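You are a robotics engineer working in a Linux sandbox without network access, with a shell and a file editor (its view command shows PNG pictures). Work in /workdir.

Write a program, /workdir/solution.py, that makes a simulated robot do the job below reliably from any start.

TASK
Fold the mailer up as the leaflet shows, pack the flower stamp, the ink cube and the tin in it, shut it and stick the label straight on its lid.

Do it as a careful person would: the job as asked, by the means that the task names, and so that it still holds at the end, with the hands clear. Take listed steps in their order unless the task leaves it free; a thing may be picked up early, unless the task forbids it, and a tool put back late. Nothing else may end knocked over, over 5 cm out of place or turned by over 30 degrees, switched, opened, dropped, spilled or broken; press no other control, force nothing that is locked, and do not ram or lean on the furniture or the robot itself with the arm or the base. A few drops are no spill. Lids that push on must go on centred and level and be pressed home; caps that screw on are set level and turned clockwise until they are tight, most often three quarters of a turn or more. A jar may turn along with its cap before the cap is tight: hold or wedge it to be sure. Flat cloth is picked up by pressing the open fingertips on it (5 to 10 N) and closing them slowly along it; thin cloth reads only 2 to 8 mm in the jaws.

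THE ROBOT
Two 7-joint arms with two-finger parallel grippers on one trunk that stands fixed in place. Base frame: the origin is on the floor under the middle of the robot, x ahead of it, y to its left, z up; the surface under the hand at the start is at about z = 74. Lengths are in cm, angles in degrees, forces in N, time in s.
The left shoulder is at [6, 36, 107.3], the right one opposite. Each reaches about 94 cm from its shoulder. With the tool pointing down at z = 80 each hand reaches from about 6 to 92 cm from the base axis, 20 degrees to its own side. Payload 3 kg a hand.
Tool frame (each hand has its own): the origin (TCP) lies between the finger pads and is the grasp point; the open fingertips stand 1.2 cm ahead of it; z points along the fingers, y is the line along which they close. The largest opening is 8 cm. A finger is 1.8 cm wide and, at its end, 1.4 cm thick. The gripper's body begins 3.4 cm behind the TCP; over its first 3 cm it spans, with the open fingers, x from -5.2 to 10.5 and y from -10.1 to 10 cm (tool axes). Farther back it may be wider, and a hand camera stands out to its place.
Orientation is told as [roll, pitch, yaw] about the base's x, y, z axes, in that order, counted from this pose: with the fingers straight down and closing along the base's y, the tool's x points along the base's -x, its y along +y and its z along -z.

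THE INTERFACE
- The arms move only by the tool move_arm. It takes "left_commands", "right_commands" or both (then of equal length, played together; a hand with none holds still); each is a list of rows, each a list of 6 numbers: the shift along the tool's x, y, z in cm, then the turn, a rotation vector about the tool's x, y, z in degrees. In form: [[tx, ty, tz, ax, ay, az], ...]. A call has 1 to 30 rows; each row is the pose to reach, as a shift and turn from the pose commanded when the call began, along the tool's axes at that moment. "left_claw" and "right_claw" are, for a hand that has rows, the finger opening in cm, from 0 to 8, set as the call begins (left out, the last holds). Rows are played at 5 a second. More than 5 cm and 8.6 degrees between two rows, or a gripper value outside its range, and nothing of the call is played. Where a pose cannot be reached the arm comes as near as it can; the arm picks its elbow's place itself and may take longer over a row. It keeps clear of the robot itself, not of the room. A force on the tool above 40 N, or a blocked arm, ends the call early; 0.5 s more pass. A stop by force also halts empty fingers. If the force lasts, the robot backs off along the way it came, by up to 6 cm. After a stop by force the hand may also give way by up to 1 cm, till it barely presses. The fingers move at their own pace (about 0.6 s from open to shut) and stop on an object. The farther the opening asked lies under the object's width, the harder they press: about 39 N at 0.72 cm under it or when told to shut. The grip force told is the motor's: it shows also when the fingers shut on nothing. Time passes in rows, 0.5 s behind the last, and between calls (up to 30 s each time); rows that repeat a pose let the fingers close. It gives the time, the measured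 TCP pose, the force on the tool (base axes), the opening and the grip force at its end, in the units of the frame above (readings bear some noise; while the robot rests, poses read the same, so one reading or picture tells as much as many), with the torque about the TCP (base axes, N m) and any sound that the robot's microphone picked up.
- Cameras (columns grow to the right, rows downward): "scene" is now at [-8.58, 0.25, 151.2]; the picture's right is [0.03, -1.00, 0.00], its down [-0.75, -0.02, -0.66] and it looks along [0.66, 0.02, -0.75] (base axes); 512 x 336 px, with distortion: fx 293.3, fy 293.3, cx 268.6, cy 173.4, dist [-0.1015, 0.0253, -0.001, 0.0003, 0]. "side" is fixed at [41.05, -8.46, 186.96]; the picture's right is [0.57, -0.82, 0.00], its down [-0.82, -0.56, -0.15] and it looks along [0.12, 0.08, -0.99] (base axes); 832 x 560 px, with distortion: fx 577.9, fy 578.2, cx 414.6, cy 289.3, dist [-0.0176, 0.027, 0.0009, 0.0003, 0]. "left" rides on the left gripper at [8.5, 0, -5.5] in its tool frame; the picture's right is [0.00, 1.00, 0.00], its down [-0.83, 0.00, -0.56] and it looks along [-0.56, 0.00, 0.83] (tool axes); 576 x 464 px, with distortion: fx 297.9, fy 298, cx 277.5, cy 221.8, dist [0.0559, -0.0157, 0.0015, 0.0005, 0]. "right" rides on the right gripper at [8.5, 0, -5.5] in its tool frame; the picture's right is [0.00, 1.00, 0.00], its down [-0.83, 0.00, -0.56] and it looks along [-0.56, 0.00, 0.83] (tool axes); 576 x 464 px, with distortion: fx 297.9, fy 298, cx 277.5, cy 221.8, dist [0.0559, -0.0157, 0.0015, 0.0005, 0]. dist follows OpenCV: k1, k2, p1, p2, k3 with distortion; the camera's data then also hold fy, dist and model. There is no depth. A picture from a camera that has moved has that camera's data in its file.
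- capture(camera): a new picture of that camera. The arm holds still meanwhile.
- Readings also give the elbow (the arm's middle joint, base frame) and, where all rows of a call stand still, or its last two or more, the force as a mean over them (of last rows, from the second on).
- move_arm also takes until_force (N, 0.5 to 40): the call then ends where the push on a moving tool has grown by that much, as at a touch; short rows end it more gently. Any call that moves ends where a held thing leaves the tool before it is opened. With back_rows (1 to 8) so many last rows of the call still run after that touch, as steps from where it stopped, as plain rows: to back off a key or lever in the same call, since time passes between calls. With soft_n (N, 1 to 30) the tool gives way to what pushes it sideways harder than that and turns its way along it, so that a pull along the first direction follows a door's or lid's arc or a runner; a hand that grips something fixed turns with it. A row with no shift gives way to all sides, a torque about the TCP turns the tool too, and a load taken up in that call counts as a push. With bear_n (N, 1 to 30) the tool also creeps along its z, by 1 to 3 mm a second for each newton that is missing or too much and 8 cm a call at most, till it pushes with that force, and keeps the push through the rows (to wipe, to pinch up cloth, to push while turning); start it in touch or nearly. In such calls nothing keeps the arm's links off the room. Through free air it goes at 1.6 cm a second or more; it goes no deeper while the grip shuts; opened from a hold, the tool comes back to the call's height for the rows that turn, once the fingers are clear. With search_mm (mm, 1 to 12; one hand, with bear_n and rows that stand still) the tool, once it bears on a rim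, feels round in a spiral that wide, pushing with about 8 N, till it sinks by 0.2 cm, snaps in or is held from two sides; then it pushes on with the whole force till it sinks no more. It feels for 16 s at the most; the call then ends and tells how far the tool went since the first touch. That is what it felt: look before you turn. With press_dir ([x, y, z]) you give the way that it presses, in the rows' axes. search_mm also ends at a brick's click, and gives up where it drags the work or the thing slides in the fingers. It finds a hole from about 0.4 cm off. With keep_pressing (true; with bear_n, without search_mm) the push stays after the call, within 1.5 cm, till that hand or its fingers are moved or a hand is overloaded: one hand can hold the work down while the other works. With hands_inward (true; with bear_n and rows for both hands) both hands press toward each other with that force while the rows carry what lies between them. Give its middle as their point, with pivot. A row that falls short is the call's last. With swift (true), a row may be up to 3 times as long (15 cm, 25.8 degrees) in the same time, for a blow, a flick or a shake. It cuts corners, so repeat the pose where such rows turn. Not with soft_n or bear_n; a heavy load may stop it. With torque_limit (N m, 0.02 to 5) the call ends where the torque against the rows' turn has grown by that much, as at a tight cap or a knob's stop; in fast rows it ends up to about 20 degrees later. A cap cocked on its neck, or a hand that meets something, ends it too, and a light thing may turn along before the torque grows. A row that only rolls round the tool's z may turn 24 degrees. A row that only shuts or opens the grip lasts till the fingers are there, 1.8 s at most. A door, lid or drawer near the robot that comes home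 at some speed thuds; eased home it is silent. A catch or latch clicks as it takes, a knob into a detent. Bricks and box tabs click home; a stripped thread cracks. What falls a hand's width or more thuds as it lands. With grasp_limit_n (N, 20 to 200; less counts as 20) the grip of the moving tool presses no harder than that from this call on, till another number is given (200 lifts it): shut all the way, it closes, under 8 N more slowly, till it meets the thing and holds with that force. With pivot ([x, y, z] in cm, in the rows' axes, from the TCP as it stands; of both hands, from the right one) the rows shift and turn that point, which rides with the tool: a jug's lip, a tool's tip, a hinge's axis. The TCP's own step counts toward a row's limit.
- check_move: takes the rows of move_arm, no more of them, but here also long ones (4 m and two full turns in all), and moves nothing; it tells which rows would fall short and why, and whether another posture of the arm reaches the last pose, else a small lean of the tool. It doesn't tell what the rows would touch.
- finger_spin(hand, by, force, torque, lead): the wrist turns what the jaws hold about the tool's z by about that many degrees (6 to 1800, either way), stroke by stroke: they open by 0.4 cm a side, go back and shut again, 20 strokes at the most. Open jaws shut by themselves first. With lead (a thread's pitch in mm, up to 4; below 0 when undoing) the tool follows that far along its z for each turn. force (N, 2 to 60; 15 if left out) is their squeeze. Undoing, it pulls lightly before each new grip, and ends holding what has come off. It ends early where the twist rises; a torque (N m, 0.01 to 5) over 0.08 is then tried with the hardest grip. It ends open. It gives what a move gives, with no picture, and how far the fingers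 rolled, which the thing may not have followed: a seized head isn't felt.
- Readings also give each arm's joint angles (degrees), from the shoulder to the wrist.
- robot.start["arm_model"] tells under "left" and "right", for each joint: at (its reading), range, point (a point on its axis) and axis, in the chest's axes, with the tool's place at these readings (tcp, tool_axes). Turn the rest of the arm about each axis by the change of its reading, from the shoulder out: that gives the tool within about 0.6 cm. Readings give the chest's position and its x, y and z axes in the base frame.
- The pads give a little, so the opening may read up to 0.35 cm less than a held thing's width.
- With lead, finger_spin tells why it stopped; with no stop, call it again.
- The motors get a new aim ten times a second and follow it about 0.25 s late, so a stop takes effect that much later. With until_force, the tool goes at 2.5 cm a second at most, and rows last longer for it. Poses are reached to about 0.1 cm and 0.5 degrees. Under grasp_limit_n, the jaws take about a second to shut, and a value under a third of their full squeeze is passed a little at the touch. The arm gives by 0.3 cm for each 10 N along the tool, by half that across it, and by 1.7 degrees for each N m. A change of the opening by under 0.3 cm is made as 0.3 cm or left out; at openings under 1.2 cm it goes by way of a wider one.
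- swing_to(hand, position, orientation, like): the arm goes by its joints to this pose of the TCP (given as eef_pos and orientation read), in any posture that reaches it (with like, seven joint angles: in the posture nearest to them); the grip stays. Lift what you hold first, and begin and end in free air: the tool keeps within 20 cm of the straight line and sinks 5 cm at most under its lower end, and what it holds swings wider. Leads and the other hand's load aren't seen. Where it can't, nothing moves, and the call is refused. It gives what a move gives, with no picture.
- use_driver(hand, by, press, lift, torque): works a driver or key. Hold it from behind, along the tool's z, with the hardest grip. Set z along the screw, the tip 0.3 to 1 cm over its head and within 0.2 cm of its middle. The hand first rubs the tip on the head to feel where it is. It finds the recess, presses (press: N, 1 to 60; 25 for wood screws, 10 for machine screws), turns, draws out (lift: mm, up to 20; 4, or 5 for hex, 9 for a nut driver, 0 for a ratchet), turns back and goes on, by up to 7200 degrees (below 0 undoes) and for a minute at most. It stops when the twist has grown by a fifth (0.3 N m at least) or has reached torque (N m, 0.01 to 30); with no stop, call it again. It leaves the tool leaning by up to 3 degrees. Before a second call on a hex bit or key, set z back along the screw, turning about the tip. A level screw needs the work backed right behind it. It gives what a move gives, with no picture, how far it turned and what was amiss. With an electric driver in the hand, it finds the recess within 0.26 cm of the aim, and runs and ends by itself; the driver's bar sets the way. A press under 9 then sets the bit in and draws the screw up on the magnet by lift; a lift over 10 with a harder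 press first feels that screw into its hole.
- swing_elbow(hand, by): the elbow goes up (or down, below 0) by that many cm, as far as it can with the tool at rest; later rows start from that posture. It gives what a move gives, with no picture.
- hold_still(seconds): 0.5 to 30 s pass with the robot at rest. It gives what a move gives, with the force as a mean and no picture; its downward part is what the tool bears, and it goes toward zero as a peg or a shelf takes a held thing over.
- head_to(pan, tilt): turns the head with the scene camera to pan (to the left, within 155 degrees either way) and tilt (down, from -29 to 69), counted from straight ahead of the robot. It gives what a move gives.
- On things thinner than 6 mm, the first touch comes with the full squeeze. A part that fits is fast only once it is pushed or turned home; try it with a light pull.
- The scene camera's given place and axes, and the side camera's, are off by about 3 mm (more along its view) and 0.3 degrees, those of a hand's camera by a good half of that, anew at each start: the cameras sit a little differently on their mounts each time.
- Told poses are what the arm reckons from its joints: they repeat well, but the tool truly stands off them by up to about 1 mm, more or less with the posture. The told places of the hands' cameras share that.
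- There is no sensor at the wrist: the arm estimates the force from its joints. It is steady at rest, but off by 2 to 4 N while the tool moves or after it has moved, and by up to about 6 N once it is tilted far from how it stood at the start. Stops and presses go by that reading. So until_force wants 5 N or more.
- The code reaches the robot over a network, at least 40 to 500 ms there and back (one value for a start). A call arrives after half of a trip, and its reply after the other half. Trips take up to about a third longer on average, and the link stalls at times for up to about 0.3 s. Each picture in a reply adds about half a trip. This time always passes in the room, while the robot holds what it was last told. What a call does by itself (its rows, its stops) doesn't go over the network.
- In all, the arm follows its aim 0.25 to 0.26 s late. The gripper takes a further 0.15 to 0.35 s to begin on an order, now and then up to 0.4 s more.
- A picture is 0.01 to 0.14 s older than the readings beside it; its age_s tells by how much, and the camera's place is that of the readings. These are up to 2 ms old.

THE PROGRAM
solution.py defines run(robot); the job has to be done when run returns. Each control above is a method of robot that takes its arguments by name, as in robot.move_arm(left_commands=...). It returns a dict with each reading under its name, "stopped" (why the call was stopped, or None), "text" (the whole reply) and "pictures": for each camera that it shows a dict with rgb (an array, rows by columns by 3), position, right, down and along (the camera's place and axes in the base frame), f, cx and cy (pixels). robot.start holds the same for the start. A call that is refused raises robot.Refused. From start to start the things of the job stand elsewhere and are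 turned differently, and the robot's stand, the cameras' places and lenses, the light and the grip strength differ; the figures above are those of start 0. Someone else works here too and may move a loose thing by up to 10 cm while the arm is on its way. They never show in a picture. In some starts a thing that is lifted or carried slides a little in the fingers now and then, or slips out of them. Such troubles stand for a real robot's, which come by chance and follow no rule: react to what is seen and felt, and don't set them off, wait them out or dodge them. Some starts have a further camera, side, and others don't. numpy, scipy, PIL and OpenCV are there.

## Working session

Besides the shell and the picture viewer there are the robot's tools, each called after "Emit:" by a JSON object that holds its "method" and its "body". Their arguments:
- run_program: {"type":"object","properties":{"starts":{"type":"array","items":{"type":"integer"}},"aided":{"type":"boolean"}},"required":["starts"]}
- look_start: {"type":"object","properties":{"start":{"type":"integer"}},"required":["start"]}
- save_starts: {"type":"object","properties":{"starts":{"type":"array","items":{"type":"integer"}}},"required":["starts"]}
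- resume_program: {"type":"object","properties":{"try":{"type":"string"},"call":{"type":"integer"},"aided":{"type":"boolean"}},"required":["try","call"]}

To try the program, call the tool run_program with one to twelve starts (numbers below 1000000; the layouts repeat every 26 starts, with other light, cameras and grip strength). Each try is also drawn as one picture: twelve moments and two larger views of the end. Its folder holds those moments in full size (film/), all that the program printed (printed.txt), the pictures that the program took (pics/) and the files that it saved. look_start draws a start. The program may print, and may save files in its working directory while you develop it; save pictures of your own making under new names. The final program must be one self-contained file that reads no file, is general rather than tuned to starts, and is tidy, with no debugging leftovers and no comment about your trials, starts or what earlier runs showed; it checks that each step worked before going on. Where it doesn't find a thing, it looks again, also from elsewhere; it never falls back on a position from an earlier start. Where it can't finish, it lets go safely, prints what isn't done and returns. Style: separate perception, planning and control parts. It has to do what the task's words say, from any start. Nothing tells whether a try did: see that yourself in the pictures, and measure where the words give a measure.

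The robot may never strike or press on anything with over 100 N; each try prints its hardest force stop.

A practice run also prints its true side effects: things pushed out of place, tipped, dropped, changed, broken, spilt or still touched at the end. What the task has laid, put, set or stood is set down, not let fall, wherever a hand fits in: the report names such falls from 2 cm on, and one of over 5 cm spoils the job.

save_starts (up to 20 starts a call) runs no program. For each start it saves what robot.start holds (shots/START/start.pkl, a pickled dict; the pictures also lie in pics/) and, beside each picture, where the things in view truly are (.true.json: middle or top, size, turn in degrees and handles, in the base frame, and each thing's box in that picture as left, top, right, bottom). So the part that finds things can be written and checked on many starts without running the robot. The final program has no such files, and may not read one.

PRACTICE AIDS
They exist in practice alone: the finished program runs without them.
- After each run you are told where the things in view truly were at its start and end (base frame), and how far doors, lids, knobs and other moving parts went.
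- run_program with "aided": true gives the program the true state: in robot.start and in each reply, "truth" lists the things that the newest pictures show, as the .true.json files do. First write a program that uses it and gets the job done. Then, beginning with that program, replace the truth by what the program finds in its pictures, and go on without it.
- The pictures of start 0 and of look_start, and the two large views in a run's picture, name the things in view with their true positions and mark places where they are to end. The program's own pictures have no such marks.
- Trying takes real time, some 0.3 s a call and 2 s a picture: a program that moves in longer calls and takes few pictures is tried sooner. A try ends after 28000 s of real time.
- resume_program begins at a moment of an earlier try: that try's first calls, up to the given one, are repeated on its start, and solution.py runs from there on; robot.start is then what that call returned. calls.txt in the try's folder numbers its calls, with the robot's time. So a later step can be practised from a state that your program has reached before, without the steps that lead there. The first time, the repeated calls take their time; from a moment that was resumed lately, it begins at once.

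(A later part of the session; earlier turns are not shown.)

```bash
cd /workdir && cat L2; echo; for s in 153 132 144; do echo "--- $s"; W=190 ./L2 072 $s "to lid" | head -48; done
```

```text
#!/bin/bash
# L2 run start [from-pattern]
sed -n "/${3:-==}/,\$p" runs/$1_start$2/log.txt | sed -E 's/ (Ro|Rt|Ri|Rfe|Rbe|Lfe|Lbe|Lo|Lt|Li|F|B)=(89|90|91)//g' | cut -c1-${W:-200}

--- 153
770 to lid: (47.3,17.1,0.1 -96 0) Lt=95 Rt=86 Ri=93 Rw=94 | l p=[-17.59   2.34  27.99] F=[ 0.9 -0.6  0.9] w=7.98 H=22 q=[  0 -12   2 140   1  51 -88]
   swung 776.7 l None [-110   58  101  142  -62   71  -65] [-111   57  101  142  -61   71  -65]
781 lid 27: (47.3,17.1,0.1 -96 0) lid=26 tuck=4 Lw=97 Rt=88 Ri=93 Rw=94 | l p=[-3.29 -0.39 21.89] F=[1.4 2.1 0.7] w=0.0 H=20 q=[-78  47 100 142 -54  62 -36]
783 on edge: (47.2,17.1,0.1 -96 0) lid=21 tuck=3 Lw=97 Rt=88 Ri=93 Rw=94 | l p=[-3.31 -1.19 23.25] F=[1.9 2.5 1.6] w=0.0 H=20 q=[-84  47 106 147 -60  57 -31]
787 creased: tk[ 1.71 16.9 ] tip[ 0.13 16.69] (47.2,17.1,0.1 -96 0) lid=10 tuck=96 Lw=97 Rt=88 Ri=93 Rw=94 | l p=[-3.26 -1.51 17.46] F=[ 0.3 -0.1  1.1] w=0.0 H=20 q=[-81  41  96 152 -77  43 
791 lid 46: tk[-2.71 12.7 ] tip[-3.54 11.22] (47.3,17.1,0.1 -96 0) lid=39 tuck=114 Lt=95 Lw=97 Rt=88 Ri=93 Rw=94 | l p=[-3.22 -4.65 12.59] F=[ 0.4 -1.7  2.5] w=0.0 H=20 q=[-70  46  85 147 -5
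792 lower: tk[-3.21 11.9 ] tip[-3.95 10.03] (47.3,17.1,0.1 -96 0) lid=45 tuck=114 Lw=97 Rt=88 Ri=93 Rw=97 | l p=[-3.23 -5.18 11.28] F=[-0.8 -2.2  3.8] w=0.0 H=20 q=[-70  44  83 150 -65  49 -
793 lower: tk[-3.61 11.1 ] tip[-4.27  9.22] (47.3,17.1,0.1 -96 0) lid=51 tuck=112 Lw=97 Rt=88 Ri=93 Rw=99 | l p=[-3.23 -5.54 10.42] F=[ 0.1 -2.6  3. ] w=0.0 H=20 q=[-69  43  81 151 -69  46 -
794 lower: tk[-4.12 10.2 ] tip[-4.71  8.31] (47.3,17.1,0.1 -96 0) lid=58 tuck=108 Lt=95 Lw=97 Rt=88 Ri=93 Rw=102 | l p=[-3.25 -5.98  9.51] F=[-0.4 -3.5  2.9] w=0.0 H=20 q=[-68  42  79 152 -7
796 lower: tk[-4.52  9.3 ] tip[-5.11  7.41] (47.3,17.1,0.1 -96 0) lid=64 tuck=103 Lw=97 Rt=88 Ri=93 Rw=103 | l p=[-3.22 -6.39  8.6 ] F=[-0.8 -0.1 10.9] w=0.0 H=20 q=[-67  42  77 152 -73  43 
801 on lid: tk[-7.14  6.8 ] tip[-0.72  8.98] (49.4,16.2,0.1 -102 0) lid=75 tuck=65 Rt=86 Ri=93 Rw=94 | r p=[ 6.35 -0.38 10.04] F=[-0.7  2.5 -0.1] w=0.0 q=[-20  64  64 119 -81  28   7]
805 lid 86: tk[-7.06  4.5 ] tip[-0.86  7.37] (49.2,16.0,0.1 -102 0) lid=85 tuck=64 Rt=86 Ri=93 Rw=94 | r p=[ 6.33 -0.67  8.43] F=[-1.3  0.2  1. ] w=0.0 q=[-19  65  62 118 -83  27   9]
812 lid pressed: tk[-7.77  4.5 ] tip[-0.87  6.94] (49.2,16.0,0.1 -102 0) lid=88 tuck=45 Rt=86 Ri=93 Rw=94 | r p=[ 6.36 -0.69  8.  ] F=[ 0.6  0.9 11.4] w=0.0 q=[-19  65  61 118 -83  26   9]
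815 shut: (49.1,16.0,0.1 -102 0) Lt=95 Lw=97 Rt=86 Ri=93 Rw=94 | r p=[28.76  3.8  22.08] F=[-1.1  2.8 -2.1] w=0.0 q=[-59  49  94 134 -56  65 -15]
   mismatch [0.254, 0.043, 0.044, 0.2]
   look 41 err [ 0.12 -0.02] 0.5 B=94/91 lid=55/55 tuck=53/52
   RETRY the lid does not stay shut
   elbow r 47 60.0 61 [0.08 0.05 0.09]
833 wall held: tk[-6.65 11.4 ] tip[-2.32  6.94] (49.2,16.0,0.1 -102 0) lid=57 tuck=52 Lw=97 Rt=86 Ri=93 Rw=102 | r p=[ 8.31 -3.81  7.88] F=[-0.8  3.  20.8] w=0.0 q=[ -28   74   67  126 -125 
836 before tuck: tk[-6.53 11.5 ] tip[-10.59   9.65] (49.2,16.1,0.1 -102 0) lid=57 tuck=52 Lw=97 Rt=86 Ri=93 Rw=102 | l p=[ -3.27 -11.59  11.11] F=[-1.2  0.9  1.6] w=0.0 H=21 q=[-71  41  85 1
840 refolded: tk[-1.43 14.4 ] tip[-3.6 11.9] (49.3,16.0,0.1 -103 0) lid=36 tuck=101 Lt=92 Lw=97 Rt=86 Ri=93 Rw=94 | l p=[-3.23 -4.61 13.2 ] F=[ -3.3 -12.8  19.4] w=0.0 H=20 q=[-66  41  83 14
841 lower: tk[-3.01 12.6 ] tip[-4.86 10.21] (49.8,15.7,0.1 -106 0) lid=48 tuck=99 Lw=97 Rt=86 Ri=93 Rw=94 | l p=[-3.16 -5.23 11.44] F=[ 1.6 -7.4  6.5] w=0.0 H=20 q=[-65  40  80 147 -62  45 -
842 lower: tk[-3.54 11.8 ] tip[-5.21  9.4 ] (49.8,15.7,0.1 -106 0) lid=53 tuck=97 Lw=97 Rt=86 Ri=93 Rw=95 | l p=[-3.2  -5.64 10.57] F=[ -0.1 -10.1   8.9] w=0.0 H=20 q=[-65  39  78 148 -66  4
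844 lower: tk[-4.59 10.3 ] tip[-5.62  8.26] (49.9,15.7,0.1 -107 0) lid=57 tuck=100 Lw=96 Rt=86 Ri=93 Rw=99 | l p=[-3.29 -5.87  9.45] F=[ 0.2 -1.8  1.5] w=0.0 H=21 q=[-63  39  75 148 -66  42 
845 lower: tk[-5.34  9.  ] tip[-6.23  7.04] (49.9,15.6,0.1 -107 0) lid=64 tuck=95 Lw=96 Rt=86 Ri=93 Rw=102 | l p=[-3.26 -6.46  8.24] F=[ 0.3 -2.3  2.1] w=0.0 H=21 q=[-61  39  72 148 -69  40 
850 on lid: tk[-7.19  6.9 ] tip[-0.39  8.96] (51.0,14.6,0.1 -111 0) lid=76 tuck=65 Lw=96 Rt=86 Ri=93 Rw=94 | r p=[ 6.35 -0.45 10.02] F=[-0.7  2.3 -1.3] w=0.0 q=[-24  70  68 119 -89  34  15]
854 lid 86: tk[-7.   4.5] tip[-0.37  7.33] (50.8,14.7,0.1 -112 0) lid=86 tuck=65 Rt=86 Ri=93 Rw=94 | r p=[ 6.31 -0.74  8.39] F=[-0.7  2.   0.6] w=0.0 q=[-23  70  66 118 -91  33  16]
860 lid pressed: tk[-7.63  4.5 ] tip[-0.38  6.92] (50.8,14.7,0.1 -112 0) lid=88 tuck=46 Lw=96 Rt=86 Ri=93 Rw=94 | r p=[ 6.32 -0.75  7.98] F=[-0.4  1.8 11.3] w=0.0 q=[-23  71  65 118 -92  32 
863 shut: (50.8,14.6,0.1 -112 0) Lw=96 Rt=86 Ri=93 Rw=94 | r p=[28.48  5.75 21.95] F=[-1.4  0.9 -1.2] w=0.0 q=[-60  55  94 133 -60  70  -9]
   mismatch [0.275, 0.044, 0.044, 0.211]
   look 44 err [ 0.1 -0.1] 0.7 B=93/91 lid=55/56 tuck=54/52
   RETRY the lid does not stay shut
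881 wall held: tk[-6.59 11.3 ] tip[-2.19  6.91] (50.8,14.7,0.1 -112 0) lid=58 tuck=52 Lw=96 Rt=86 Ri=93 Rw=103 | r p=[ 8.34 -3.77  7.86] F=[-1.9  2.8 20.2] w=0.0 q=[ -23   63   63  126 -128 
884 before tuck: tk[-6.59 11.4 ] tip[-10.6    9.57] (50.8,14.7,0.1 -112 0) lid=57 tuck=52 Lw=96 Rt=86 Ri=93 Rw=102 | l p=[ -3.22 -11.62  11.04] F=[ 0.3 -1.2  3. ] w=0.0 H=20 q=[-66  39  81 1
888 refolded: tk[-1.39 14.3 ] tip[-3.6  11.88] (50.9,14.7,0.1 -112 0) lid=36 tuck=101 Lw=96 Rt=86 Ri=93 Rw=94 | l p=[-3.19 -4.7  13.19] F=[ -1.6 -12.4  20. ] w=0.0 H=19 q=[-60  39  79 140 -5
889 lower: tk[-2.86 12.8 ] tip[-4.75 10.41] (51.3,14.4,0.1 -115 0) lid=47 tuck=99 Lw=96 Rt=86 Ri=93 Rw=94 | l p=[-3.18 -5.31 11.62] F=[-0.1 -8.7 11.1] w=0.0 H=20 q=[-61  38  76 143 -59  44 -
890 lower: tk[-3.44 11.9 ] tip[-5.25  9.47] (51.4,14.3,0.1 -116 0) lid=52 tuck=96 Lw=96 Rt=86 Ri=93 Rw=95 | l p=[-3.19 -5.67 10.64] F=[-0.4 -8.5  8.4] w=0.0 H=20 q=[-60  37  74 144 -62  40 -
891 lower: tk[-4.74 10.4 ] tip[-5.99  8.31] (51.7,14.0,0.1 -118 0) lid=57 tuck=96 Lw=96 Rt=86 Ri=93 Rw=98 | l p=[-3.29 -5.88  9.51] F=[ 0.1 -2.   0.1] w=0.0 H=20 q=[-58  38  72 144 -63  41 -
892 lower: tk[-5.46  9.1 ] tip[-6.66  7.09] (51.7,13.9,0.1 -118 0) lid=63 tuck=91 Lw=96 Rt=86 Ri=93 Rw=101 | l p=[-3.26 -6.5   8.29] F=[ 0.2 -0.7  0.6] w=0.0 H=20 q=[-56  39  69 144 -65  40 
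898 on lid: tk[-7.13  7.  ] tip[0.01 8.96] (52.2,12.8,0.1 -124 0) lid=75 tuck=65 Lw=96 Rt=86 Ri=93 Rw=94 | r p=[ 6.31 -0.39 10.02] F=[-1.5  0.6  0.6] w=0.0 q=[-19  57  60 119 -89  25  31]
901 lid 86: tk[-6.99  4.5 ] tip[-0.1   7.35] (52.1,12.9,0.1 -124 0) lid=85 tuck=65 Rt=86 Ri=93 Rw=94 | r p=[ 6.38 -0.66  8.41] F=[-1.9 -0.  -1. ] w=0.0 q=[-18  59  59 119 -92  25  33]
908 lid pressed: tk[-7.71  4.6 ] tip[-0.14  6.93] (52.1,12.9,0.1 -124 0) lid=88 tuck=44 Lw=96 Rt=86 Ri=93 Rw=94 | r p=[ 6.38 -0.69  7.98] F=[ 0.6  1.8 12.2] w=0.0 q=[-18  60  58 118 -93  24 
912 shut: tk[-6.57 11.5 ] tip[15.47 20.78] (52.1,12.9,0.1 -124 0) tuck=52 Lw=96 Rt=86 Ri=93 Rw=94 | r p=[27.   10.54 21.98] F=[-0.9  0.5 -0.7] w=0.0 q=[-61  47  92 132 -54  64  -5]
   mismatch [0.045, 0.045, 0.046, 0.187]
   look 47 err [ 0.23 -0.03] 0.4 B=94/91 lid=55/56 tuck=54/52
   RETRY the lid does not stay shut
   TROUBLE ['run', '<module>', 'shut', 'shut_lid', 'persist', '<run_path>.Trouble: the lid does not stay shut'] [[-91, 35, 103, 131, -39, 63, -54], [-40, 48, 88, 112, -51, 74, -23]]
== end call 426
--- 132
688 to lid: (45.7,5.5,0.1 -90 0) lid=2 Lt=94 Rw=98 | l p=[-17.66   4.14  28.03] F=[ 1.1 -0.1  0.5] w=7.99 H=22 q=[ 13 -11   2 139   1  52 -74]
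   swung 693.0 l None [-97  59 102 144 -61  71 -43] [-97  57 102 144 -61  71 -44]
698 lid 27: (45.7,5.5,0.1 -90 0) lid=25 tuck=4 Lw=98 Rt=92 Rw=98 | l p=[-3.4  -0.51 21.86] F=[1.7 0.5 1.1] w=0.0 H=18 q=[-56  46  94 135 -54  62 -17]
699 on edge: (45.6,5.6,0.1 -90 0) lid=22 tuck=3 Lw=98 Rt=92 Rw=98 | l p=[-3.36 -1.37 23.21] F=[0.7 0.5 0.9] w=0.0 H=21 q=[-61  43 100 140 -59  58 -12]
703 creased: tk[ 1.6 16.9] tip[ 0.28 16.72] (45.6,5.5,0.1 -90 0) lid=11 tuck=96 Lw=98 Rt=92 Rw=98 | l p=[-3.32 -1.63 17.5 ] F=[ 0.4 -0.5  1.7] w=0.0 H=22 q=[-56  37  90 144 -73  47  -1]
707 lid 46: tk[-2.7 12.6] tip[-3.42 11.24] (45.7,5.5,0.1 -90 0) lid=40 tuck=114 Lt=94 Lw=98 Rt=92 Rw=98 | l p=[-3.28 -4.81 12.6 ] F=[ 1.5 -1.4  2.9] w=0.0 H=21 q=[-48  48  80 140 -57  54 -14
709 lower: tk[-3.3 12.3] tip[-4.51 10.25] (45.6,5.5,0.1 -90 0) lid=42 tuck=108 Lw=98 Rt=92 Ri=88 Rw=98 | l p=[-3.33 -6.11 11.49] F=[0.2 3.6 6.1] w=0.0 H=21 q=[-47  44  79 144 -63  49  -8]
710 lower: tk[-4.  11.3] tip[-5.17  9.24] (45.7,5.5,0.1 -90 0) lid=51 tuck=102 Lw=98 Rt=92 Ri=88 Rw=100 | l p=[-3.31 -6.72 10.43] F=[-0.1 -2.6  3. ] w=0.0 H=21 q=[-46  44  77 145 -68  47  -5
711 lower: tk[-4.6 10.3] tip[-5.54  8.28] (45.7,5.5,0.1 -90 0) lid=57 tuck=100 Lw=98 Rt=92 Ri=88 Rw=104 | l p=[-3.33 -7.09  9.47] F=[-0.1 -2.3  3.2] w=0.0 H=21 q=[-45  44  75 145 -69  46  -4
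712 lower: tk[-5.3  9.1] tip[-6.14  7.07] (45.7,5.5,0.1 -90 0) tuck=95 Lw=98 Rt=92 Ri=88 Rw=107 | l p=[-3.29 -7.68  8.27] F=[ 0.7 -1.9  3. ] w=0.0 H=21 q=[-43  44  73 145 -71  45  -2]
717 on lid: tk[-7.17  7.3 ] tip[0.51 8.99] (47.0,4.8,0.1 -98 0) lid=73 tuck=63 Ri=88 Rw=98 | r p=[ 6.36 -0.42 10.05] F=[-0.7 -0.2  2.4] w=0.0 q=[-41  62  67 133 -78  27  -8]
721 lid 86: tk[-7.07  4.6 ] tip[0.24 7.33] (47.0,4.8,0.1 -98 0) lid=85 tuck=63 Ri=88 Rw=98 | r p=[ 6.35 -0.69  8.39] F=[-1.6 -0.4  2.8] w=0.0 q=[-39  62  64 133 -80  25  -7]
727 lid pressed: tk[-7.67  4.5 ] tip[0.23 6.94] (47.0,4.8,0.1 -98 0) lid=88 tuck=46 Ri=88 Rw=98 | r p=[ 6.34 -0.7   8.  ] F=[ 1.  -0.3 11.2] w=0.0 q=[-38  62  63 133 -81  25  -6]
730 shut: (47.0,4.7,0.1 -98 0) Lt=93 Lw=98 Ri=88 Rw=98 | r p=[28.99  2.17 21.99] F=[ 0.2  0.4 -0.6] w=0.0 q=[-81  52 100 142 -57  66 -32]
   mismatch [0.031, 0.034, 0.031, 0.167]
   look 37 err [-0.05 -0.05] -0.0 B=92/91 lid=56/55 tuck=50/50
   RETRY the lid does not stay shut
   elbow r 49 60.0 59 [ 0.01  0.02 -0.07]
747 wall held: tk[-6.48 11.9 ] tip[-2.37  6.85] (47.2,5.1,0.1 -99 0) lid=55 tuck=50 Ri=88 Rw=99 | r p=[ 8.35 -3.86  7.8 ] F=[-1.8  2.4 22.2] w=0.0 q=[ -50   74   66  140 -126   29   42]
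750 before tuck: tk[-6.48 11.9 ] tip[-11.15   9.87] (47.2,5.1,0.1 -99 0) lid=55 tuck=50 Lw=98 Ri=88 Rw=99 | l p=[ -3.36 -12.02  11.34] F=[ 1.3 -0.3  0.9] w=0.0 H=20 q=[-48  45  81 146 -52  5
754 refolded: tk[-1.63 14.5 ] tip[-4.03 11.87] (47.3,5.0,0.1 -100 0) lid=36 tuck=94 Lw=98 Ri=88 Rw=98 | l p=[-3.26 -4.93 13.17] F=[ -5.8 -12.   20.7] w=0.0 H=22 q=[-46  43  79 138 -55  52 -2
755 lower: tk[-2.84 13.4 ] tip[-5.01 10.58] (47.6,5.0,0.1 -101 0) lid=45 tuck=92 Lw=98 Ri=88 Rw=98 | l p=[-3.25 -5.67 11.77] F=[ -2.6 -12.7  17.5] w=0.0 H=22 q=[-45  41  77 142 -62  46 -19]
756 lower: tk[-3.9 12.2] tip[-5.91  9.45] (48.1,4.6,0.1 -104 0) lid=52 tuck=87 Lw=98 Ri=88 Rw=98 | l p=[-3.19 -5.89 10.61] F=[ 0.9 -9.6  9.8] w=0.0 H=20 q=[-43  40  74 142 -65  44 -17]
757 lower: tk[-4.68 11.2 ] tip[-6.74  8.51] (48.3,4.4,0.1 -105 0) tuck=82 Lw=98 Ri=88 Rw=98 | l p=[-3.23 -6.43  9.67] F=[-0.6 -8.9  8.5] w=0.0 H=22 q=[-42  40  72 143 -66  43 -15]
758 lower: tk[-5.6  9.7] tip[-7.72  7.14] (48.7,4.0,0.1 -109 0) lid=67 tuck=75 Ri=88 Rw=98 | l p=[-3.29 -6.71  8.33] F=[ 0.4 -3.3  3. ] w=0.0 H=20 q=[-40  41  69 142 -67  42 -15]
763 on lid: tk[-7.17  6.9 ] tip[-0.73  8.99] (49.7,3.2,0.1 -113 0) lid=76 tuck=63 Ri=88 Rw=98 | r p=[ 6.33 -0.45 10.05] F=[-0.6 -0.2  4.1] w=0.0 q=[-43  64  68 134 -88  29   5]
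767 lid 86: tk[-7.08  4.6 ] tip[-0.88  7.36] (49.6,3.2,0.1 -113 0) lid=85 tuck=63 Rw=98 | r p=[ 6.36 -0.71  8.42] F=[-0.9 -0.5  3.5] w=0.0 q=[-41  65  66 133 -90  28   7]
773 lid pressed: tk[-7.71  4.5 ] tip[-0.9   6.96] (49.6,3.2,0.1 -113 0) lid=88 tuck=46 Rw=98 | r p=[ 6.34 -0.73  8.01] F=[ 1.3  0.4 13.1] w=0.0 q=[-41  65  65 133 -91  27   7]
776 shut: (49.6,3.2,0.1 -113 0) Lt=93 Lw=98 Rw=98 | r p=[28.53  5.16 21.97] F=[0.5 0.1 0.7] w=0.0 q=[-81  54 100 142 -59  68 -24]
   mismatch [0.357, 0.032, 0.032, 0.204]
   look 40 err [-0.02 -0.07] 0.1 B=92/91 lid=55/56 tuck=52/50
   RETRY the lid does not stay shut
794 wall held: tk[-6.63 11.5 ] tip[-2.36  6.91] (49.6,3.2,0.1 -113 0) lid=57 tuck=50 Rt=92 Rw=105 | r p=[ 8.31 -3.84  7.85] F=[-2.  -1.1 21.4] w=0.0 q=[ -42   60   65  140 -136   29   76]
798 before tuck: tk[-6.54 11.7 ] tip[-10.84   9.63] (49.6,3.2,0.1 -113 0) lid=56 tuck=50 Lw=98 Rt=92 Ri=88 Rw=104 | l p=[ -3.19 -11.89  11.09] F=[0.3 0.2 0.4] w=0.0 H=22 q=[-45  44  77 140 -
802 refolded: tk[-1.66 14.4 ] tip[-3.91 11.82] (49.8,3.1,0.1 -114 0) lid=36 tuck=96 Lw=98 Rt=92 Ri=88 Rw=98 | l p=[-3.17 -4.88 13.12] F=[ -3.  -12.2  19.3] w=0.0 H=22 q=[-41  45  75 132 -55 
803 lower: tk[-3.04 12.9 ] tip[-5.1  10.31] (50.2,2.7,0.1 -117 0) lid=47 tuck=93 Lw=98 Rt=92 Ri=88 Rw=98 | l p=[-3.12 -5.46 11.51] F=[  0.1 -10.2  11.1] w=0.0 H=24 q=[-41  43  72 135 -61  48
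804 lower: tk[-3.76 12.1 ] tip[-5.71  9.44] (50.4,2.6,0.1 -118 0) lid=52 tuck=91 Lw=98 Rt=92 Ri=88 Rw=98 | l p=[-3.1  -5.84 10.6 ] F=[ 2.7 -8.7  8.8] w=0.0 H=19 q=[-41  43  71 136 -64  45 -3
805 lower: tk[-4.66 11.  ] tip[-6.6   8.39] (50.6,2.2,0.1 -121 0) tuck=85 Lw=98 Rt=92 Ri=88 Rw=100 | l p=[-3.15 -6.19  9.56] F=[ 2.1 -6.9  6.5] w=0.0 H=20 q=[-39  43  69 137 -65  45 -35]
806 lower: tk[-5.44  9.6 ] tip[-7.4   7.14] (50.7,2.0,0.1 -122 0) lid=67 tuck=78 Rt=92 Ri=88 Rw=103 | l p=[-3.26 -6.74  8.32] F=[ 0.3 -5.2  4.3] w=0.0 H=20 q=[-38  44  67 137 -66  44 -33]
811 on lid: tk[-7.16  6.8 ] tip[-0.93  9.02] (51.8,0.9,0.1 -126 0) lid=76 tuck=63 Ri=88 Rw=98 | r p=[ 6.34 -0.41 10.08] F=[-1.1 -0.4  2. ] w=0.0 q=[-32  45  57 134 -91  13  31]
814 lid 86: tk[-7.08  4.5 ] tip[-0.95  7.33] (51.7,0.9,0.1 -127 0) lid=86 tuck=63 Ri=88 Rw=98 | r p=[ 6.39 -0.61  8.39] F=[-0.8 -1.   2. ] w=0.0 q=[-30  47  55 132 -96  13  35]
821 lid pressed: tk[-7.72  4.5 ] tip[-0.99  6.94] (51.7,0.9,0.1 -127 0) lid=88 tuck=45 Ri=88 Rw=98 | r p=[ 6.38 -0.66  8.  ] F=[-0.3  0.6 12.7] w=0.0 q=[-30  47  54 132 -97  13  36]
824 shut: tk[-6.58 11.6 ] tip[15.64 20.85] (51.6,0.9,0.1 -127 0) lid=56 tuck=50 Ri=88 Rw=98 | r p=[26.63 11.19 22.05] F=[0.6 1.  1.4] w=0.0 q=[-85  43 100 141 -51  60 -16]
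   mismatch [0.035, 0.035, 0.035, 0.14]
   look 43 err [ 0.07 -0.05] 0.2 B=93/91 lid=55/56 tuck=53/50
   RETRY the lid does not stay shut
   TROUBLE ['run', '<module>', 'shut_lid', 'persist', '<run_path>.Trouble: the lid does not stay shut'] [[-73, 36, 100, 129, -40, 64, -41], [-64, 43, 97, 126, -47, 69, -33]]
== end call 394
--- 144
786 to lid: (45.6,4.4,0.1 -91 0) lid=3 Lt=88 Rt=96 Ri=84 Rw=98 | l p=[-17.71   4.18  28.  ] F=[1.5 1.3 0.5] w=8.0 H=20 q=[ 14 -11   3 139   0  52 -72]
   swung 792.0 l None [-95  59 102 144 -61  71 -42] [-96  58 102 144 -61  71 -42]
797 lid 27: (45.6,4.4,0.1 -91 0) lid=25 tuck=4 Lw=99 Rt=96 Ri=84 Rw=98 | l p=[-3.3  -0.4  21.75] F=[2.1 2.5 0.7] w=0.0 H=20 q=[-53  46  93 134 -54  62 -16]
799 on edge: (45.6,4.4,0.1 -91 0) lid=22 tuck=3 Lw=99 Rt=96 Ri=84 Rw=98 | l p=[-3.28 -1.21 23.17] F=[ 0.6 -0.8 -0.8] w=0.0 H=20 q=[-58  42  99 139 -59  59 -11]
803 creased: tk[ 1.3 16.8] tip[ 0.27 16.6 ] (45.6,4.4,0.1 -91 0) lid=12 tuck=96 Lw=99 Rt=96 Ri=84 Rw=98 | l p=[-3.31 -1.47 17.36] F=[-0.9 -0.2  2.2] w=0.0 H=20 q=[-53  36  88 143 -74  47   0
807 lid 46: tk[-2.8 12.3] tip[-3.32 11.11] (45.6,4.4,0.1 -91 0) lid=44 tuck=114 Lt=87 Lw=99 Rt=96 Ri=84 Rw=98 | l p=[-3.3  -4.63 12.47] F=[-0.3 -1.4  4.2] w=0.0 H=20 q=[-45  49  79 138 -57  
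808 lower: tk[-2.9 11.9] tip[-3.68  9.95] (45.6,4.4,0.1 -91 0) lid=48 tuck=113 Lt=87 Lw=99 Rt=96 Ri=84 Rw=99 | l p=[-3.25 -5.11 11.19] F=[0.4 1.  3.1] w=0.0 H=21 q=[-44  46  77 141 -64  50  
810 lower: tk[-3.4 11. ] tip[-4.06  9.09] (45.6,4.4,0.1 -91 0) lid=53 tuck=112 Lw=99 Rt=96 Ri=84 Rw=102 | l p=[-3.28 -5.53 10.28] F=[ 1.1 -1.2  4.3] w=0.0 H=20 q=[-43  45  75 142 -67  47  -5
811 lower: tk[-3.9 10.1] tip[-4.5   8.21] (45.6,4.4,0.1 -91 0) lid=60 tuck=108 Lt=87 Lw=99 Rt=96 Ri=84 Rw=104 | l p=[-3.27 -5.98  9.4 ] F=[ 0.9 -3.   5. ] w=0.0 H=20 q=[-41  45  73 143 -69  
812 lower: tk[-4.5  9.1] tip[-5.09  7.23] (45.6,4.4,0.1 -91 0) tuck=102 Lw=99 Rt=97 Ri=83 Rw=106 | l p=[-3.27 -6.57  8.41] F=[ 0.4 -5.5 10.8] w=0.0 H=21 q=[-40  45  72 143 -71  45  -1]
818 on lid: tk[-5.52  6.6 ] tip[0.81 8.94] (46.4,4.0,0.1 -95 0) lid=74 tuck=101 Rt=97 Ri=83 Rw=98 | r p=[ 6.33 -0.38 10.  ] F=[ 1.  -0.5  2.3] w=0.0 q=[-43  63  68 135 -78  28  -9]
822 lid 86: tk[-5.72  4.2 ] tip[0.52 7.31] (46.4,4.0,0.1 -95 0) lid=86 tuck=94 Rt=97 Ri=83 Rw=98 | r p=[ 6.36 -0.67  8.37] F=[0.2 0.6 0.7] w=0.0 q=[-42  64  65 134 -81  27  -7]
828 lid pressed: tk[-5.72  3.1 ] tip[0.54 6.58] (46.4,4.0,0.1 -95 0) lid=92 tuck=88 Rt=97 Ri=83 Rw=98 | r p=[ 6.31 -0.65  7.64] F=[ 1.5  0.1 11.6] w=0.0 q=[-41  64  64 133 -83  26  -7]
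832 shut: (46.4,4.0,0.1 -95 0) Lt=87 Li=92 Rt=97 Ri=83 Rw=98 | r p=[29.02  2.2  22.03] F=[-1.3  0.3  0.4] w=0.0 q=[-83  53 101 142 -58  67 -33]
   mismatch [0.062, 0.07, 0.216, 0.063]
   look 39 err [-0.07  0.07] 0.3 B=93/91 lid=91/92 tuck=87/88
== stick_label call 361
   swung 850.1 r None [  2  -3   0 141   0  41 -60] [  0  -3   3 141   0  41 -60]
   see 40 label (array([ 0.05, -0.15]), np.float64(0.5)) 
   grasp (np.float64(0.10161901029504097), 'left', 0)
   swung 858.6 l None [  4 -11   0 150   0  41 -86] [  3 -11   0 150   0  41 -85]
   swung 863.3 l None [ 60  55  -4  75 -65  35  15] [ 59  43   6  80 -74  38   8]
863 swung:lab[40.1  8.1  7.5]/0/-15 None  | l p=[38.89  2.81 22.22] F=[-0.4 -1.8  1.7] w=2.62 q=[ 59  43   6  80 -74  38   8]
867 at label:lab[40.1  8.2  7.7]/0/-15 None  | l p=[39.27  4.78  9.09] F=[ 1.5 -1.3  1.1] w=2.62 q=[ 60  59   2  69 -80  34  16]
869 pinched:lab[40.2  8.4  8.3]/0/-14 None  | l p=[39.38  4.8   9.2 ] F=[ 1.1 -0.6  1.4] w=0.04 q=[ 60  59   2  69 -80  34  16]
875 peeled:lab[40.7 10.2 19.3]/42/-14 None  | l p=[39.96  7.19 22.02] F=[ 0.5 -0.9  0.4] w=0.04 q=[ 56  50   7  70 -71  37   1]
   swung 877.5 l None [  64   20   -9  135 -100   33   58] [  54    3  -12  139 -106   28   43]
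880 over lid:lab[ 1.9  4.4 11.4]/43/-0 None  | l p=[ 2.03  1.31 14.06] F=[ 0.2 -1.9  1.5] w=0.04 q=[  53   13  -10  136 -115   30   56]
884 laid:lab[1.8 0.3 7.4]/7/1 None  | l p=[ 1.98 -3.45  8.46] F=[0.3 0.9 1.1] w=0.04 q=[  58   18  -10  140 -118   36   68]
   swung 894.0 r None [ -82   58  100  142  -62   71 -116] [ -82   58  100  142  -61   71 -116]
899 pinned:lab[1.9 0.2 7.4]/8/1 None  | r p=[2.1  1.48 8.34] F=[0.4 2.5 1.4] w=0.0 q=[ -28   71   71  112  -54   62 -106]
903 drawn:lab[ 1.9 -0.3  6.4]/4/1 None  | l p=[ 2.03 -7.1   8.96] F=[-1.   0.4  0.4] w=1.24 H=7 q=[  60   15   -7  145 -115   39   69]
   swung 909.8 l None [-95  59 102 144 -61  71  43] [-95  57 102 144 -60  70  42]
922 dabbed:lab[ 1.9 -0.3  6.2]/2/1 None  | r p=[1.92 2.66 7.62] F=[ 0.8 -0.2  8.3] w=1.99 q=[  0  36  40 119 -39  37  72]
930 dabbed:lab[ 1.9 -0.3  6.2]/2/1 None  | r p=[1.97 0.01 7.52] F=[ 3.5 -2.9 11.5] w=1.99 q=[  1  34  40 123 -39  35  74]
938 dabbed:lab[ 1.9 -0.3  6.2]/2/1 None  | r p=[ 2.07 -2.68  7.38] F=[ 2.9 -0.5  8.8] w=1.99 q=[  3  31  39 127 -39  32  77]
   see 42 label (array([-0.14,  0.07]), np.float64(-1.2)) 
940 stuck:lab[ 1.9 -0.3  6.2]/2/1 None  | r p=[ 2.01  1.46 18.32] F=[ 1.3 -0.8 -0.5] w=8.0 q=[ -6  21  49 122 -23  45  63]
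   label at (array([-0.16, -0.46,  0.  ]), np.float64(-0.5000000000000007))
== end call 402
```

```bash
cd /workdir && for s in 151 138; do echo "--- $s"; W=230 ./L2 072 $s "to lid" | head -22 | sed -E 's/ (Lt|Rt|Ri|Li)=[0-9]+//g'; done; for s in 149 135 146 131 140; do echo "--- $s"; W=200 ./L2 072 $s "lid 46" | head -6 | sed -E 's/ (Lt|Rt|Ri|Li)=[0-9]+//g; s/ w=.*//'; done
```

```text
--- 151
784 to lid: (47.0,8.4,0.1 -93 0) lid=5 Rw=97 | l p=[-17.98   2.6   28.04] F=[1.  0.9 1.7] w=7.97 H=21 q=[  8 -11   4 139   0  51 -78]
   swung 790.8 l None [-101   59  102  144  -61   71  -50] [-101   59  102  144  -62   71  -51]
795 lid 27: (47.0,8.4,0.1 -93 0) lid=25 tuck=3 Lw=97 Rw=97 | l p=[-3.25 -0.3  21.66] F=[ 2.4 -0.1  1.4] w=0.0 H=21 q=[-59  47  94 135 -55  64 -23]
797 on edge: (47.0,8.4,0.1 -93 0) lid=24 tuck=4 Lw=97 Rw=97 | l p=[-3.24 -1.15 23.04] F=[0.2 1.  1.5] w=0.0 H=21 q=[-65  45  99 140 -61  59 -18]
801 creased: (47.0,8.4,0.1 -93 0) lid=38 tuck=2 Lw=97 Rw=97 | l p=[-3.22 -1.38 17.33] F=[-0.   0.3  2.8] w=0.0 H=21 q=[-60  40  89 145 -76  47  -7]
805 lid 46: (46.4,8.8,0.1 -89 0) lid=64 tuck=-13 Lw=97 Rw=112 | l p=[-3.3  -4.54 12.39] F=[ 2.4 -0.5  1.8] w=0.0 H=21 q=[-52  50  80 139 -59  57 -20]
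806 lower: (46.4,8.8,0.1 -89 0) lid=71 tuck=-13 Lw=97 Rw=123 | l p=[-3.22 -5.07 11.07] F=[-0.   1.9  2.6] w=0.0 H=22 q=[-51  48  78 142 -65  52 -15]
807 lower: (46.4,8.8,0.1 -89 0) lid=74 tuck=-12 Lw=97 Rw=129 | l p=[-3.24 -5.31 10.5 ] F=[ 0.5  1.9 10.5] w=0.0 H=21 q=[-51  47  77 143 -68  49 -13]
808 lower: (46.4,8.8,0.1 -89 0) lid=75 tuck=-6 Lw=97 Rw=137 | l p=[-3.21 -5.4  10.25] F=[-0.9  8.6 25.8] w=0.0 H=20 q=[-51  46  77 143 -68  49 -13]
   >> 809.3 c370 ['stopped in row 3 (left hand):  49 N ; ']
   >> 812.2 c372 ['stopped in row 5 (left hand):  51 N ; ']
   >> 815.1 c374 ['stopped in row 5 (left hand):  51 N ; ']
   TROUBLE ['persist', 'attempt', 'lower_lid', 'go', 'go', 'move', '<run_path>.Trouble: a move was cut short'] [[-50, 45, 75, 144, -69, 47, -12], [-42, 71, 64, 134, -126, 23, 40]]
   mismatch [0.164, 0.075, 0.076, 0.084]
   look 40 err [0.06 0.07] -0.2/89 lid=40/38 tuck=-14/-13
   RETRY the lid does not stay shut
843 wall held: (44.8,9.3,0.1 -87 0) lid=38 tuck=-13 Rw=97 | r p=[ 8.36 -3.83  7.83] F=[-0.1  5.2 20.9] w=0.0 q=[ -39   67   62  134 -117   18   34]
847 before tuck: (44.8,9.3,0.1 -87 0) lid=38 tuck=-13 Lw=96 Rw=97 | l p=[-3.29 -6.75 20.24] F=[0.7 1.1 1.9] w=0.0 H=20 q=[-66  43 100 145 -39  62 -21]
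850 refolded: (44.8,9.3,0.1 -87 0) lid=76 tuck=-119 Lw=96 Rw=126 | l p=[-3.25 -4.59 12.58] F=[-0.  -2.2  5.3] w=0.0 H=22 q=[-54  39  81 145 -50  48 -18]
852 lower: (44.8,9.3,0.1 -87 0) lid=77 tuck=-130 Lw=96 Rw=130 | l p=[-3.22 -5.18 11.38] F=[1.9 0.9 5.4] w=0.0 H=21 q=[-53  35  79 148 -56  41 -13]
853 lower: (44.8,9.3,0.1 -87 0) lid=78 tuck=-140 Lw=96 Rw=132 | l p=[-3.2  -5.29 10.8 ] F=[-1.7  3.1 15.1] w=0.0 H=20 q=[-51  34  78 149 -60  39  -9]
854 lower: (44.8,9.3,0.1 -87 0) lid=78 tuck=-140 Lw=96 Rw=136 | l p=[-3.18 -5.34 10.57] F=[-4.6  9.2 34.1] w=0.0 H=20 q=[-51  33  77 149 -61  38  -8]
--- 138
728 to lid: (38.8,7.2,0.4 -123 3) Rw=99 | l p=[-15.16  -5.42  27.92] F=[-0.3 -0.5  0.8] w=8.0 H=20 q=[ 14 -24   5 152   2  52 -72]
   swung 733.9 l None [-99  59 102 144 -61  71 -78] [-100   58  102  144  -61   71  -79]
739 lid 27: (38.7,7.4,0.6 -121 5) lid=21 tuck=3 Lw=98 Rw=99 | l p=[-3.2  -0.43 21.65] F=[-0.1  0.5  1.2] w=0.0 H=20 q=[-64  46 101 144 -53  61 -46]
740 on edge: (38.7,7.4,0.6 -120 5) lid=20 tuck=4 Lw=98 Rw=100 | l p=[-3.22 -1.19 22.97] F=[-0.1  1.   2. ] w=0.0 H=21 q=[-71  48 107 150 -60  56 -42]
744 creased: (38.8,7.4,0.3 -121 2) lid=39 Lw=98 Rw=99 | l p=[-3.32 -1.56 17.27] F=[-1.7 -1.   3.9] w=0.0 H=22 q=[-69  43  96 155 -78  41 -32]
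748 lid 46: (37.8,8.1,0.1 -114 0) lid=65 tuck=-34 Lw=98 Rw=109 | l p=[-3.08 -4.15 13.17] F=[ 3.3  9.4 24.3] w=0.0 H=18 q=[-56  44  87 148 -56  56 -44]
749 lower: (37.8,8.1,0.3 -114 2) lid=70 tuck=-24 Lw=98 Rw=128 | l p=[-3.31 -5.14 10.99] F=[-2.2  0.7  5.3] w=0.0 H=19 q=[-57  42  83 152 -65  48 -40]
750 lower: (37.8,8.1,0.2 -114 1) lid=71 tuck=-23 Lw=98 Rw=130 | l p=[-3.4  -5.14 10.68] F=[-4.3  7.7 17.5] w=0.0 H=21 q=[-58  41  83 153 -68  45 -38]
   >> 751.6 c349 ['stopped in row 2 (left hand):  40 N ; ']
754 lower: (37.5,8.3,0.1 -113 0) lid=73 tuck=-21 Lw=98 Rw=134 | l p=[-3.39 -5.43 10.21] F=[-4.7 18.1 31.4] w=0.0 H=18 q=[-57  41  82 154 -69  43 -38]
   >> 755.2 c352 ['stopped in row 2 (left hand):  49 N ; ']
   >> 758.1 c354 ['stopped in row 5 (left hand):  44 N ; ']
   >> 760.8 c356 ['stopped in row 4 (left hand):  52 N ; ']
   TROUBLE ['persist', 'attempt', 'lower_lid', 'go', 'go', 'move', '<run_path>.Trouble: a move was cut short'] [[-57, 40, 82, 154, -68, 43, -38], [-24, 52, 70, 151, -139, 56, 106]]
   mismatch [0.143, 0.147, 0.144, 0.179]
   look 42 err [-0.21 -0.15] -0.6 B=92/89 lid=33/37 tuck=-2/-11
   RETRY the lid does not stay shut
791 wall held: (37.2,8.7,0.4 -114 5) lid=37 tuck=-11 Rw=99 | r p=[ 8.46 -4.22  7.51] F=[-0.  -5.  18.2] w=0.0 q=[ -29   57   69  150 -139   46   98]
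796 before tuck: (37.3,8.6,0.5 -114 5) lid=43 tuck=-4 Lw=98 Rw=99 | l p=[-3.33 -5.95 20.76] F=[ 0.4 -0.8  3.5] w=0.0 H=21 q=[-75  43 110 152 -39  66 -45]
   >> 798.7 c374 ['stopped in row 13 (left hand):  52 N ; ']
   >> 801.5 c376 ['stopped in row 5 (left hand):  48 N ; ']
   >> 804.2 c378 ['stopped in row 4 (left hand):  46 N ; ']
--- 149
1001 lid 46: tk[-2.96 11.9 ] tip[-3.39 11.15] (44.5,8.2,0.1 -101 0) lid=48 tuck=111 Lw=99 Rw=99 | l p=[-3.2  -4.75 12.51] F=[ 0.7 -0.9  4.2]
1002 lower: tk[-3.47 10.8 ] tip[-3.83  9.94] (44.5,8.2,0.1 -101 0) lid=56 tuck=109 Lw=99 Rw=101 | l p=[-3.2  -5.31 11.19] F=[ 0.3 -2.7  3.6]
1004 lower: tk[-3.96 10.  ] tip[-4.24  9.16] (44.6,8.2,0.1 -101 0) lid=61 tuck=107 Lw=99 Rw=103 | l p=[-3.18 -5.66 10.36] F=[-2.3 -6.   6.3]
1005 lower: tk[-4.08  9.7 ] tip[-4.62  8.21] (44.6,8.2,0.1 -101 0) lid=63 tuck=105 Lw=99 Rw=104 | l p=[-3.22 -6.03  9.41] F=[-1.1 -3.4  3.2]
1006 lower: tk[-4.59  9.  ] tip[-5.22  7.16] (44.6,8.2,0.1 -101 0) tuck=101 Lw=99 Rw=106 | l p=[-3.2  -6.64  8.36] F=[ 1.4 -3.4  5.4]
1012 on lid: tk[-5.48  6.7 ] tip[0.92 8.97] (45.2,7.8,0.1 -105 0) lid=74 tuck=101 Rw=99 | r p=[ 6.32 -0.31 10.03] F=[ 1.2 -1.3  1.4]
--- 135
864 lid 46: tk[-3.1 11.7] tip[-3.43 11.05] (46.3,-0.5,0.1 -90 0) lid=50 tuck=110 Lw=99 Rw=99 | l p=[-3.19 -4.8  12.42] F=[-0.9 -2.4  4.5]
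865 lower: tk[-3.6 10.6] tip[-3.9   9.95] (46.3,-0.5,0.1 -90 0) lid=58 tuck=108 Lw=99 Rw=102 | l p=[-3.18 -5.39 11.21] F=[ 0.5 -4.7  4.9]
866 lower: tk[-4.1  9.8] tip[-4.33  9.14] (46.4,-0.5,0.1 -90 0) lid=62 tuck=106 Lw=99 Rw=104 | l p=[-3.16 -5.77 10.34] F=[-0.  -4.   5.1]
868 lower: tk[-4.2  9.7] tip[-4.7   8.24] (46.4,-0.5,0.1 -90 0) lid=62 tuck=105 Lw=99 Rw=104 | l p=[-3.22 -6.14  9.44] F=[-0.  -4.5  5.2]
869 lower: tk[-4.7  9. ] tip[-5.31  7.12] (46.4,-0.5,0.1 -90 0) tuck=100 Lw=99 Rw=106 | l p=[-3.19 -6.75  8.32] F=[-0.3 -3.7  5.5]
876 on lid: tk[-5.41  6.6 ] tip[0.88 8.96] (47.0,-0.9,0.1 -94 0) lid=74 tuck=101 Rw=98 | r p=[ 6.33 -0.41 10.02] F=[1.6 1.1 1.5]
--- 146
784 lid 46: tk[-2.8 12.3] tip[-3.26 11.13] (46.0,17.1,0.1 -90 0) lid=44 tuck=114 Lw=99 Rw=98 | l p=[-3.23 -4.62 12.49] F=[ 2.8 -2.8  2.3]
786 lower: tk[-2.8 11.9] tip[-3.65  9.98] (46.0,17.1,0.1 -90 0) lid=48 tuck=113 Lw=99 Rw=98 | l p=[-3.22 -5.12 11.23] F=[ 0.5 -1.3  3.3]
787 lower: tk[-3.4 11.1] tip[-3.97  9.17] (46.0,17.1,0.1 -90 0) lid=53 tuck=112 Lw=99 Rw=101 | l p=[-3.26 -5.48 10.37] F=[ 0.9 -4.8  1.7]
788 lower: tk[-3.9 10.1] tip[-4.46  8.19] (46.0,17.1,0.1 -90 0) lid=61 tuck=108 Lw=99 Rw=103 | l p=[-3.23 -5.97  9.39] F=[ 1.5 -5.3  3.4]
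789 lower: tk[-4.5  8.9] tip[-5.12  7.05] (46.0,17.0,0.1 -91 0) tuck=102 Lw=99 Rw=107 | l p=[-3.26 -6.58  8.24] F=[-2.1 -5.9  3. ]
794 on lid: tk[-5.52  6.8 ] tip[0.96 9.07] (46.8,16.6,0.1 -95 0) lid=73 tuck=101 Rw=96 | r p=[ 6.42 -0.33 10.13] F=[-2.   3.3  2.5]
--- 131
834 lid 46: tk[-2.8 12.3] tip[-3.42 11.01] (46.7,11.6,0.1 -90 0) lid=43 tuck=114 Lw=98 Rw=96 | l p=[-3.32 -4.6  12.37] F=[ 1.8 -1.6  4.9]
836 lower: tk[-3.1 11.7] tip[-3.94  9.81] (46.7,11.6,0.1 -90 0) lid=48 tuck=112 Lw=98 Rw=98 | l p=[-3.28 -5.24 11.06] F=[ 0.5 -0.2  4. ]
837 lower: tk[-3.5 10.9] tip[-4.19  9.  ] (46.7,11.6,0.1 -90 0) lid=54 tuck=111 Lw=98 Rw=100 | l p=[-3.27 -5.53 10.2 ] F=[-0.8 -4.2  5.2]
838 lower: tk[-4. 10.] tip[-4.62  8.09] (46.7,11.6,0.1 -90 0) lid=61 tuck=107 Lw=98 Rw=102 | l p=[-3.29 -5.96  9.29] F=[-0.2 -2.9  4. ]
840 lower: tk[-4.6  8.7] tip[-5.29  6.87] (46.7,11.6,0.1 -90 0) tuck=100 Lw=98 Rw=105 | l p=[-3.31 -6.63  8.07] F=[-0.5 -3.5  3.5]
846 on lid: tk[-5.41  6.7 ] tip[1.   8.99] (47.4,11.2,0.1 -94 0) lid=74 tuck=100 Rw=97 | r p=[ 6.36 -0.3  10.05] F=[-0.2  1.1  1.9]
--- 140
825 lid 46: tk[-2.71 12.2 ] tip[-3.19 11.18] (47.0,1.0,0.1 -86 0) lid=46 tuck=112 Lw=99 Rw=98 | l p=[-3.31 -4.71 12.55] F=[ 1.  -3.7  5.1]
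826 lower: tk[-3.41 11.1 ] tip[-3.84  9.93] (47.1,1.0,0.1 -87 0) lid=54 tuck=111 Lw=99 Rw=102 | l p=[-3.28 -5.32 11.18] F=[ 0.8 -3.5  5.7]
828 lower: tk[-3.81 10.3 ] tip[-4.19  9.13] (47.1,0.9,0.1 -87 0) lid=59 tuck=109 Lw=99 Rw=104 | l p=[-3.28 -5.72 10.33] F=[ 0.3 -5.4  6. ]
829 lower: tk[-4.1  9.9] tip[-4.59  8.28] (47.1,0.9,0.1 -87 0) lid=62 tuck=106 Lw=99 Rw=105 | l p=[-3.28 -6.12  9.48] F=[ 1.5 -4.3  5.7]
830 lower: tk[-4.5  9.2] tip[-5.15  7.31] (47.1,0.9,0.1 -87 0) lid=65 tuck=102 Lw=99 Rw=107 | l p=[-3.28 -6.68  8.51] F=[ 2.4 -4.7  9.7]
836 on lid: tk[-5.4  6.6] tip[0.92 8.96] (47.8,0.7,0.1 -91 0) lid=74 tuck=101 Lw=99 Rw=98 | r p=[ 6.37 -0.35 10.02] F=[-0.2  1.6  2.7]
```

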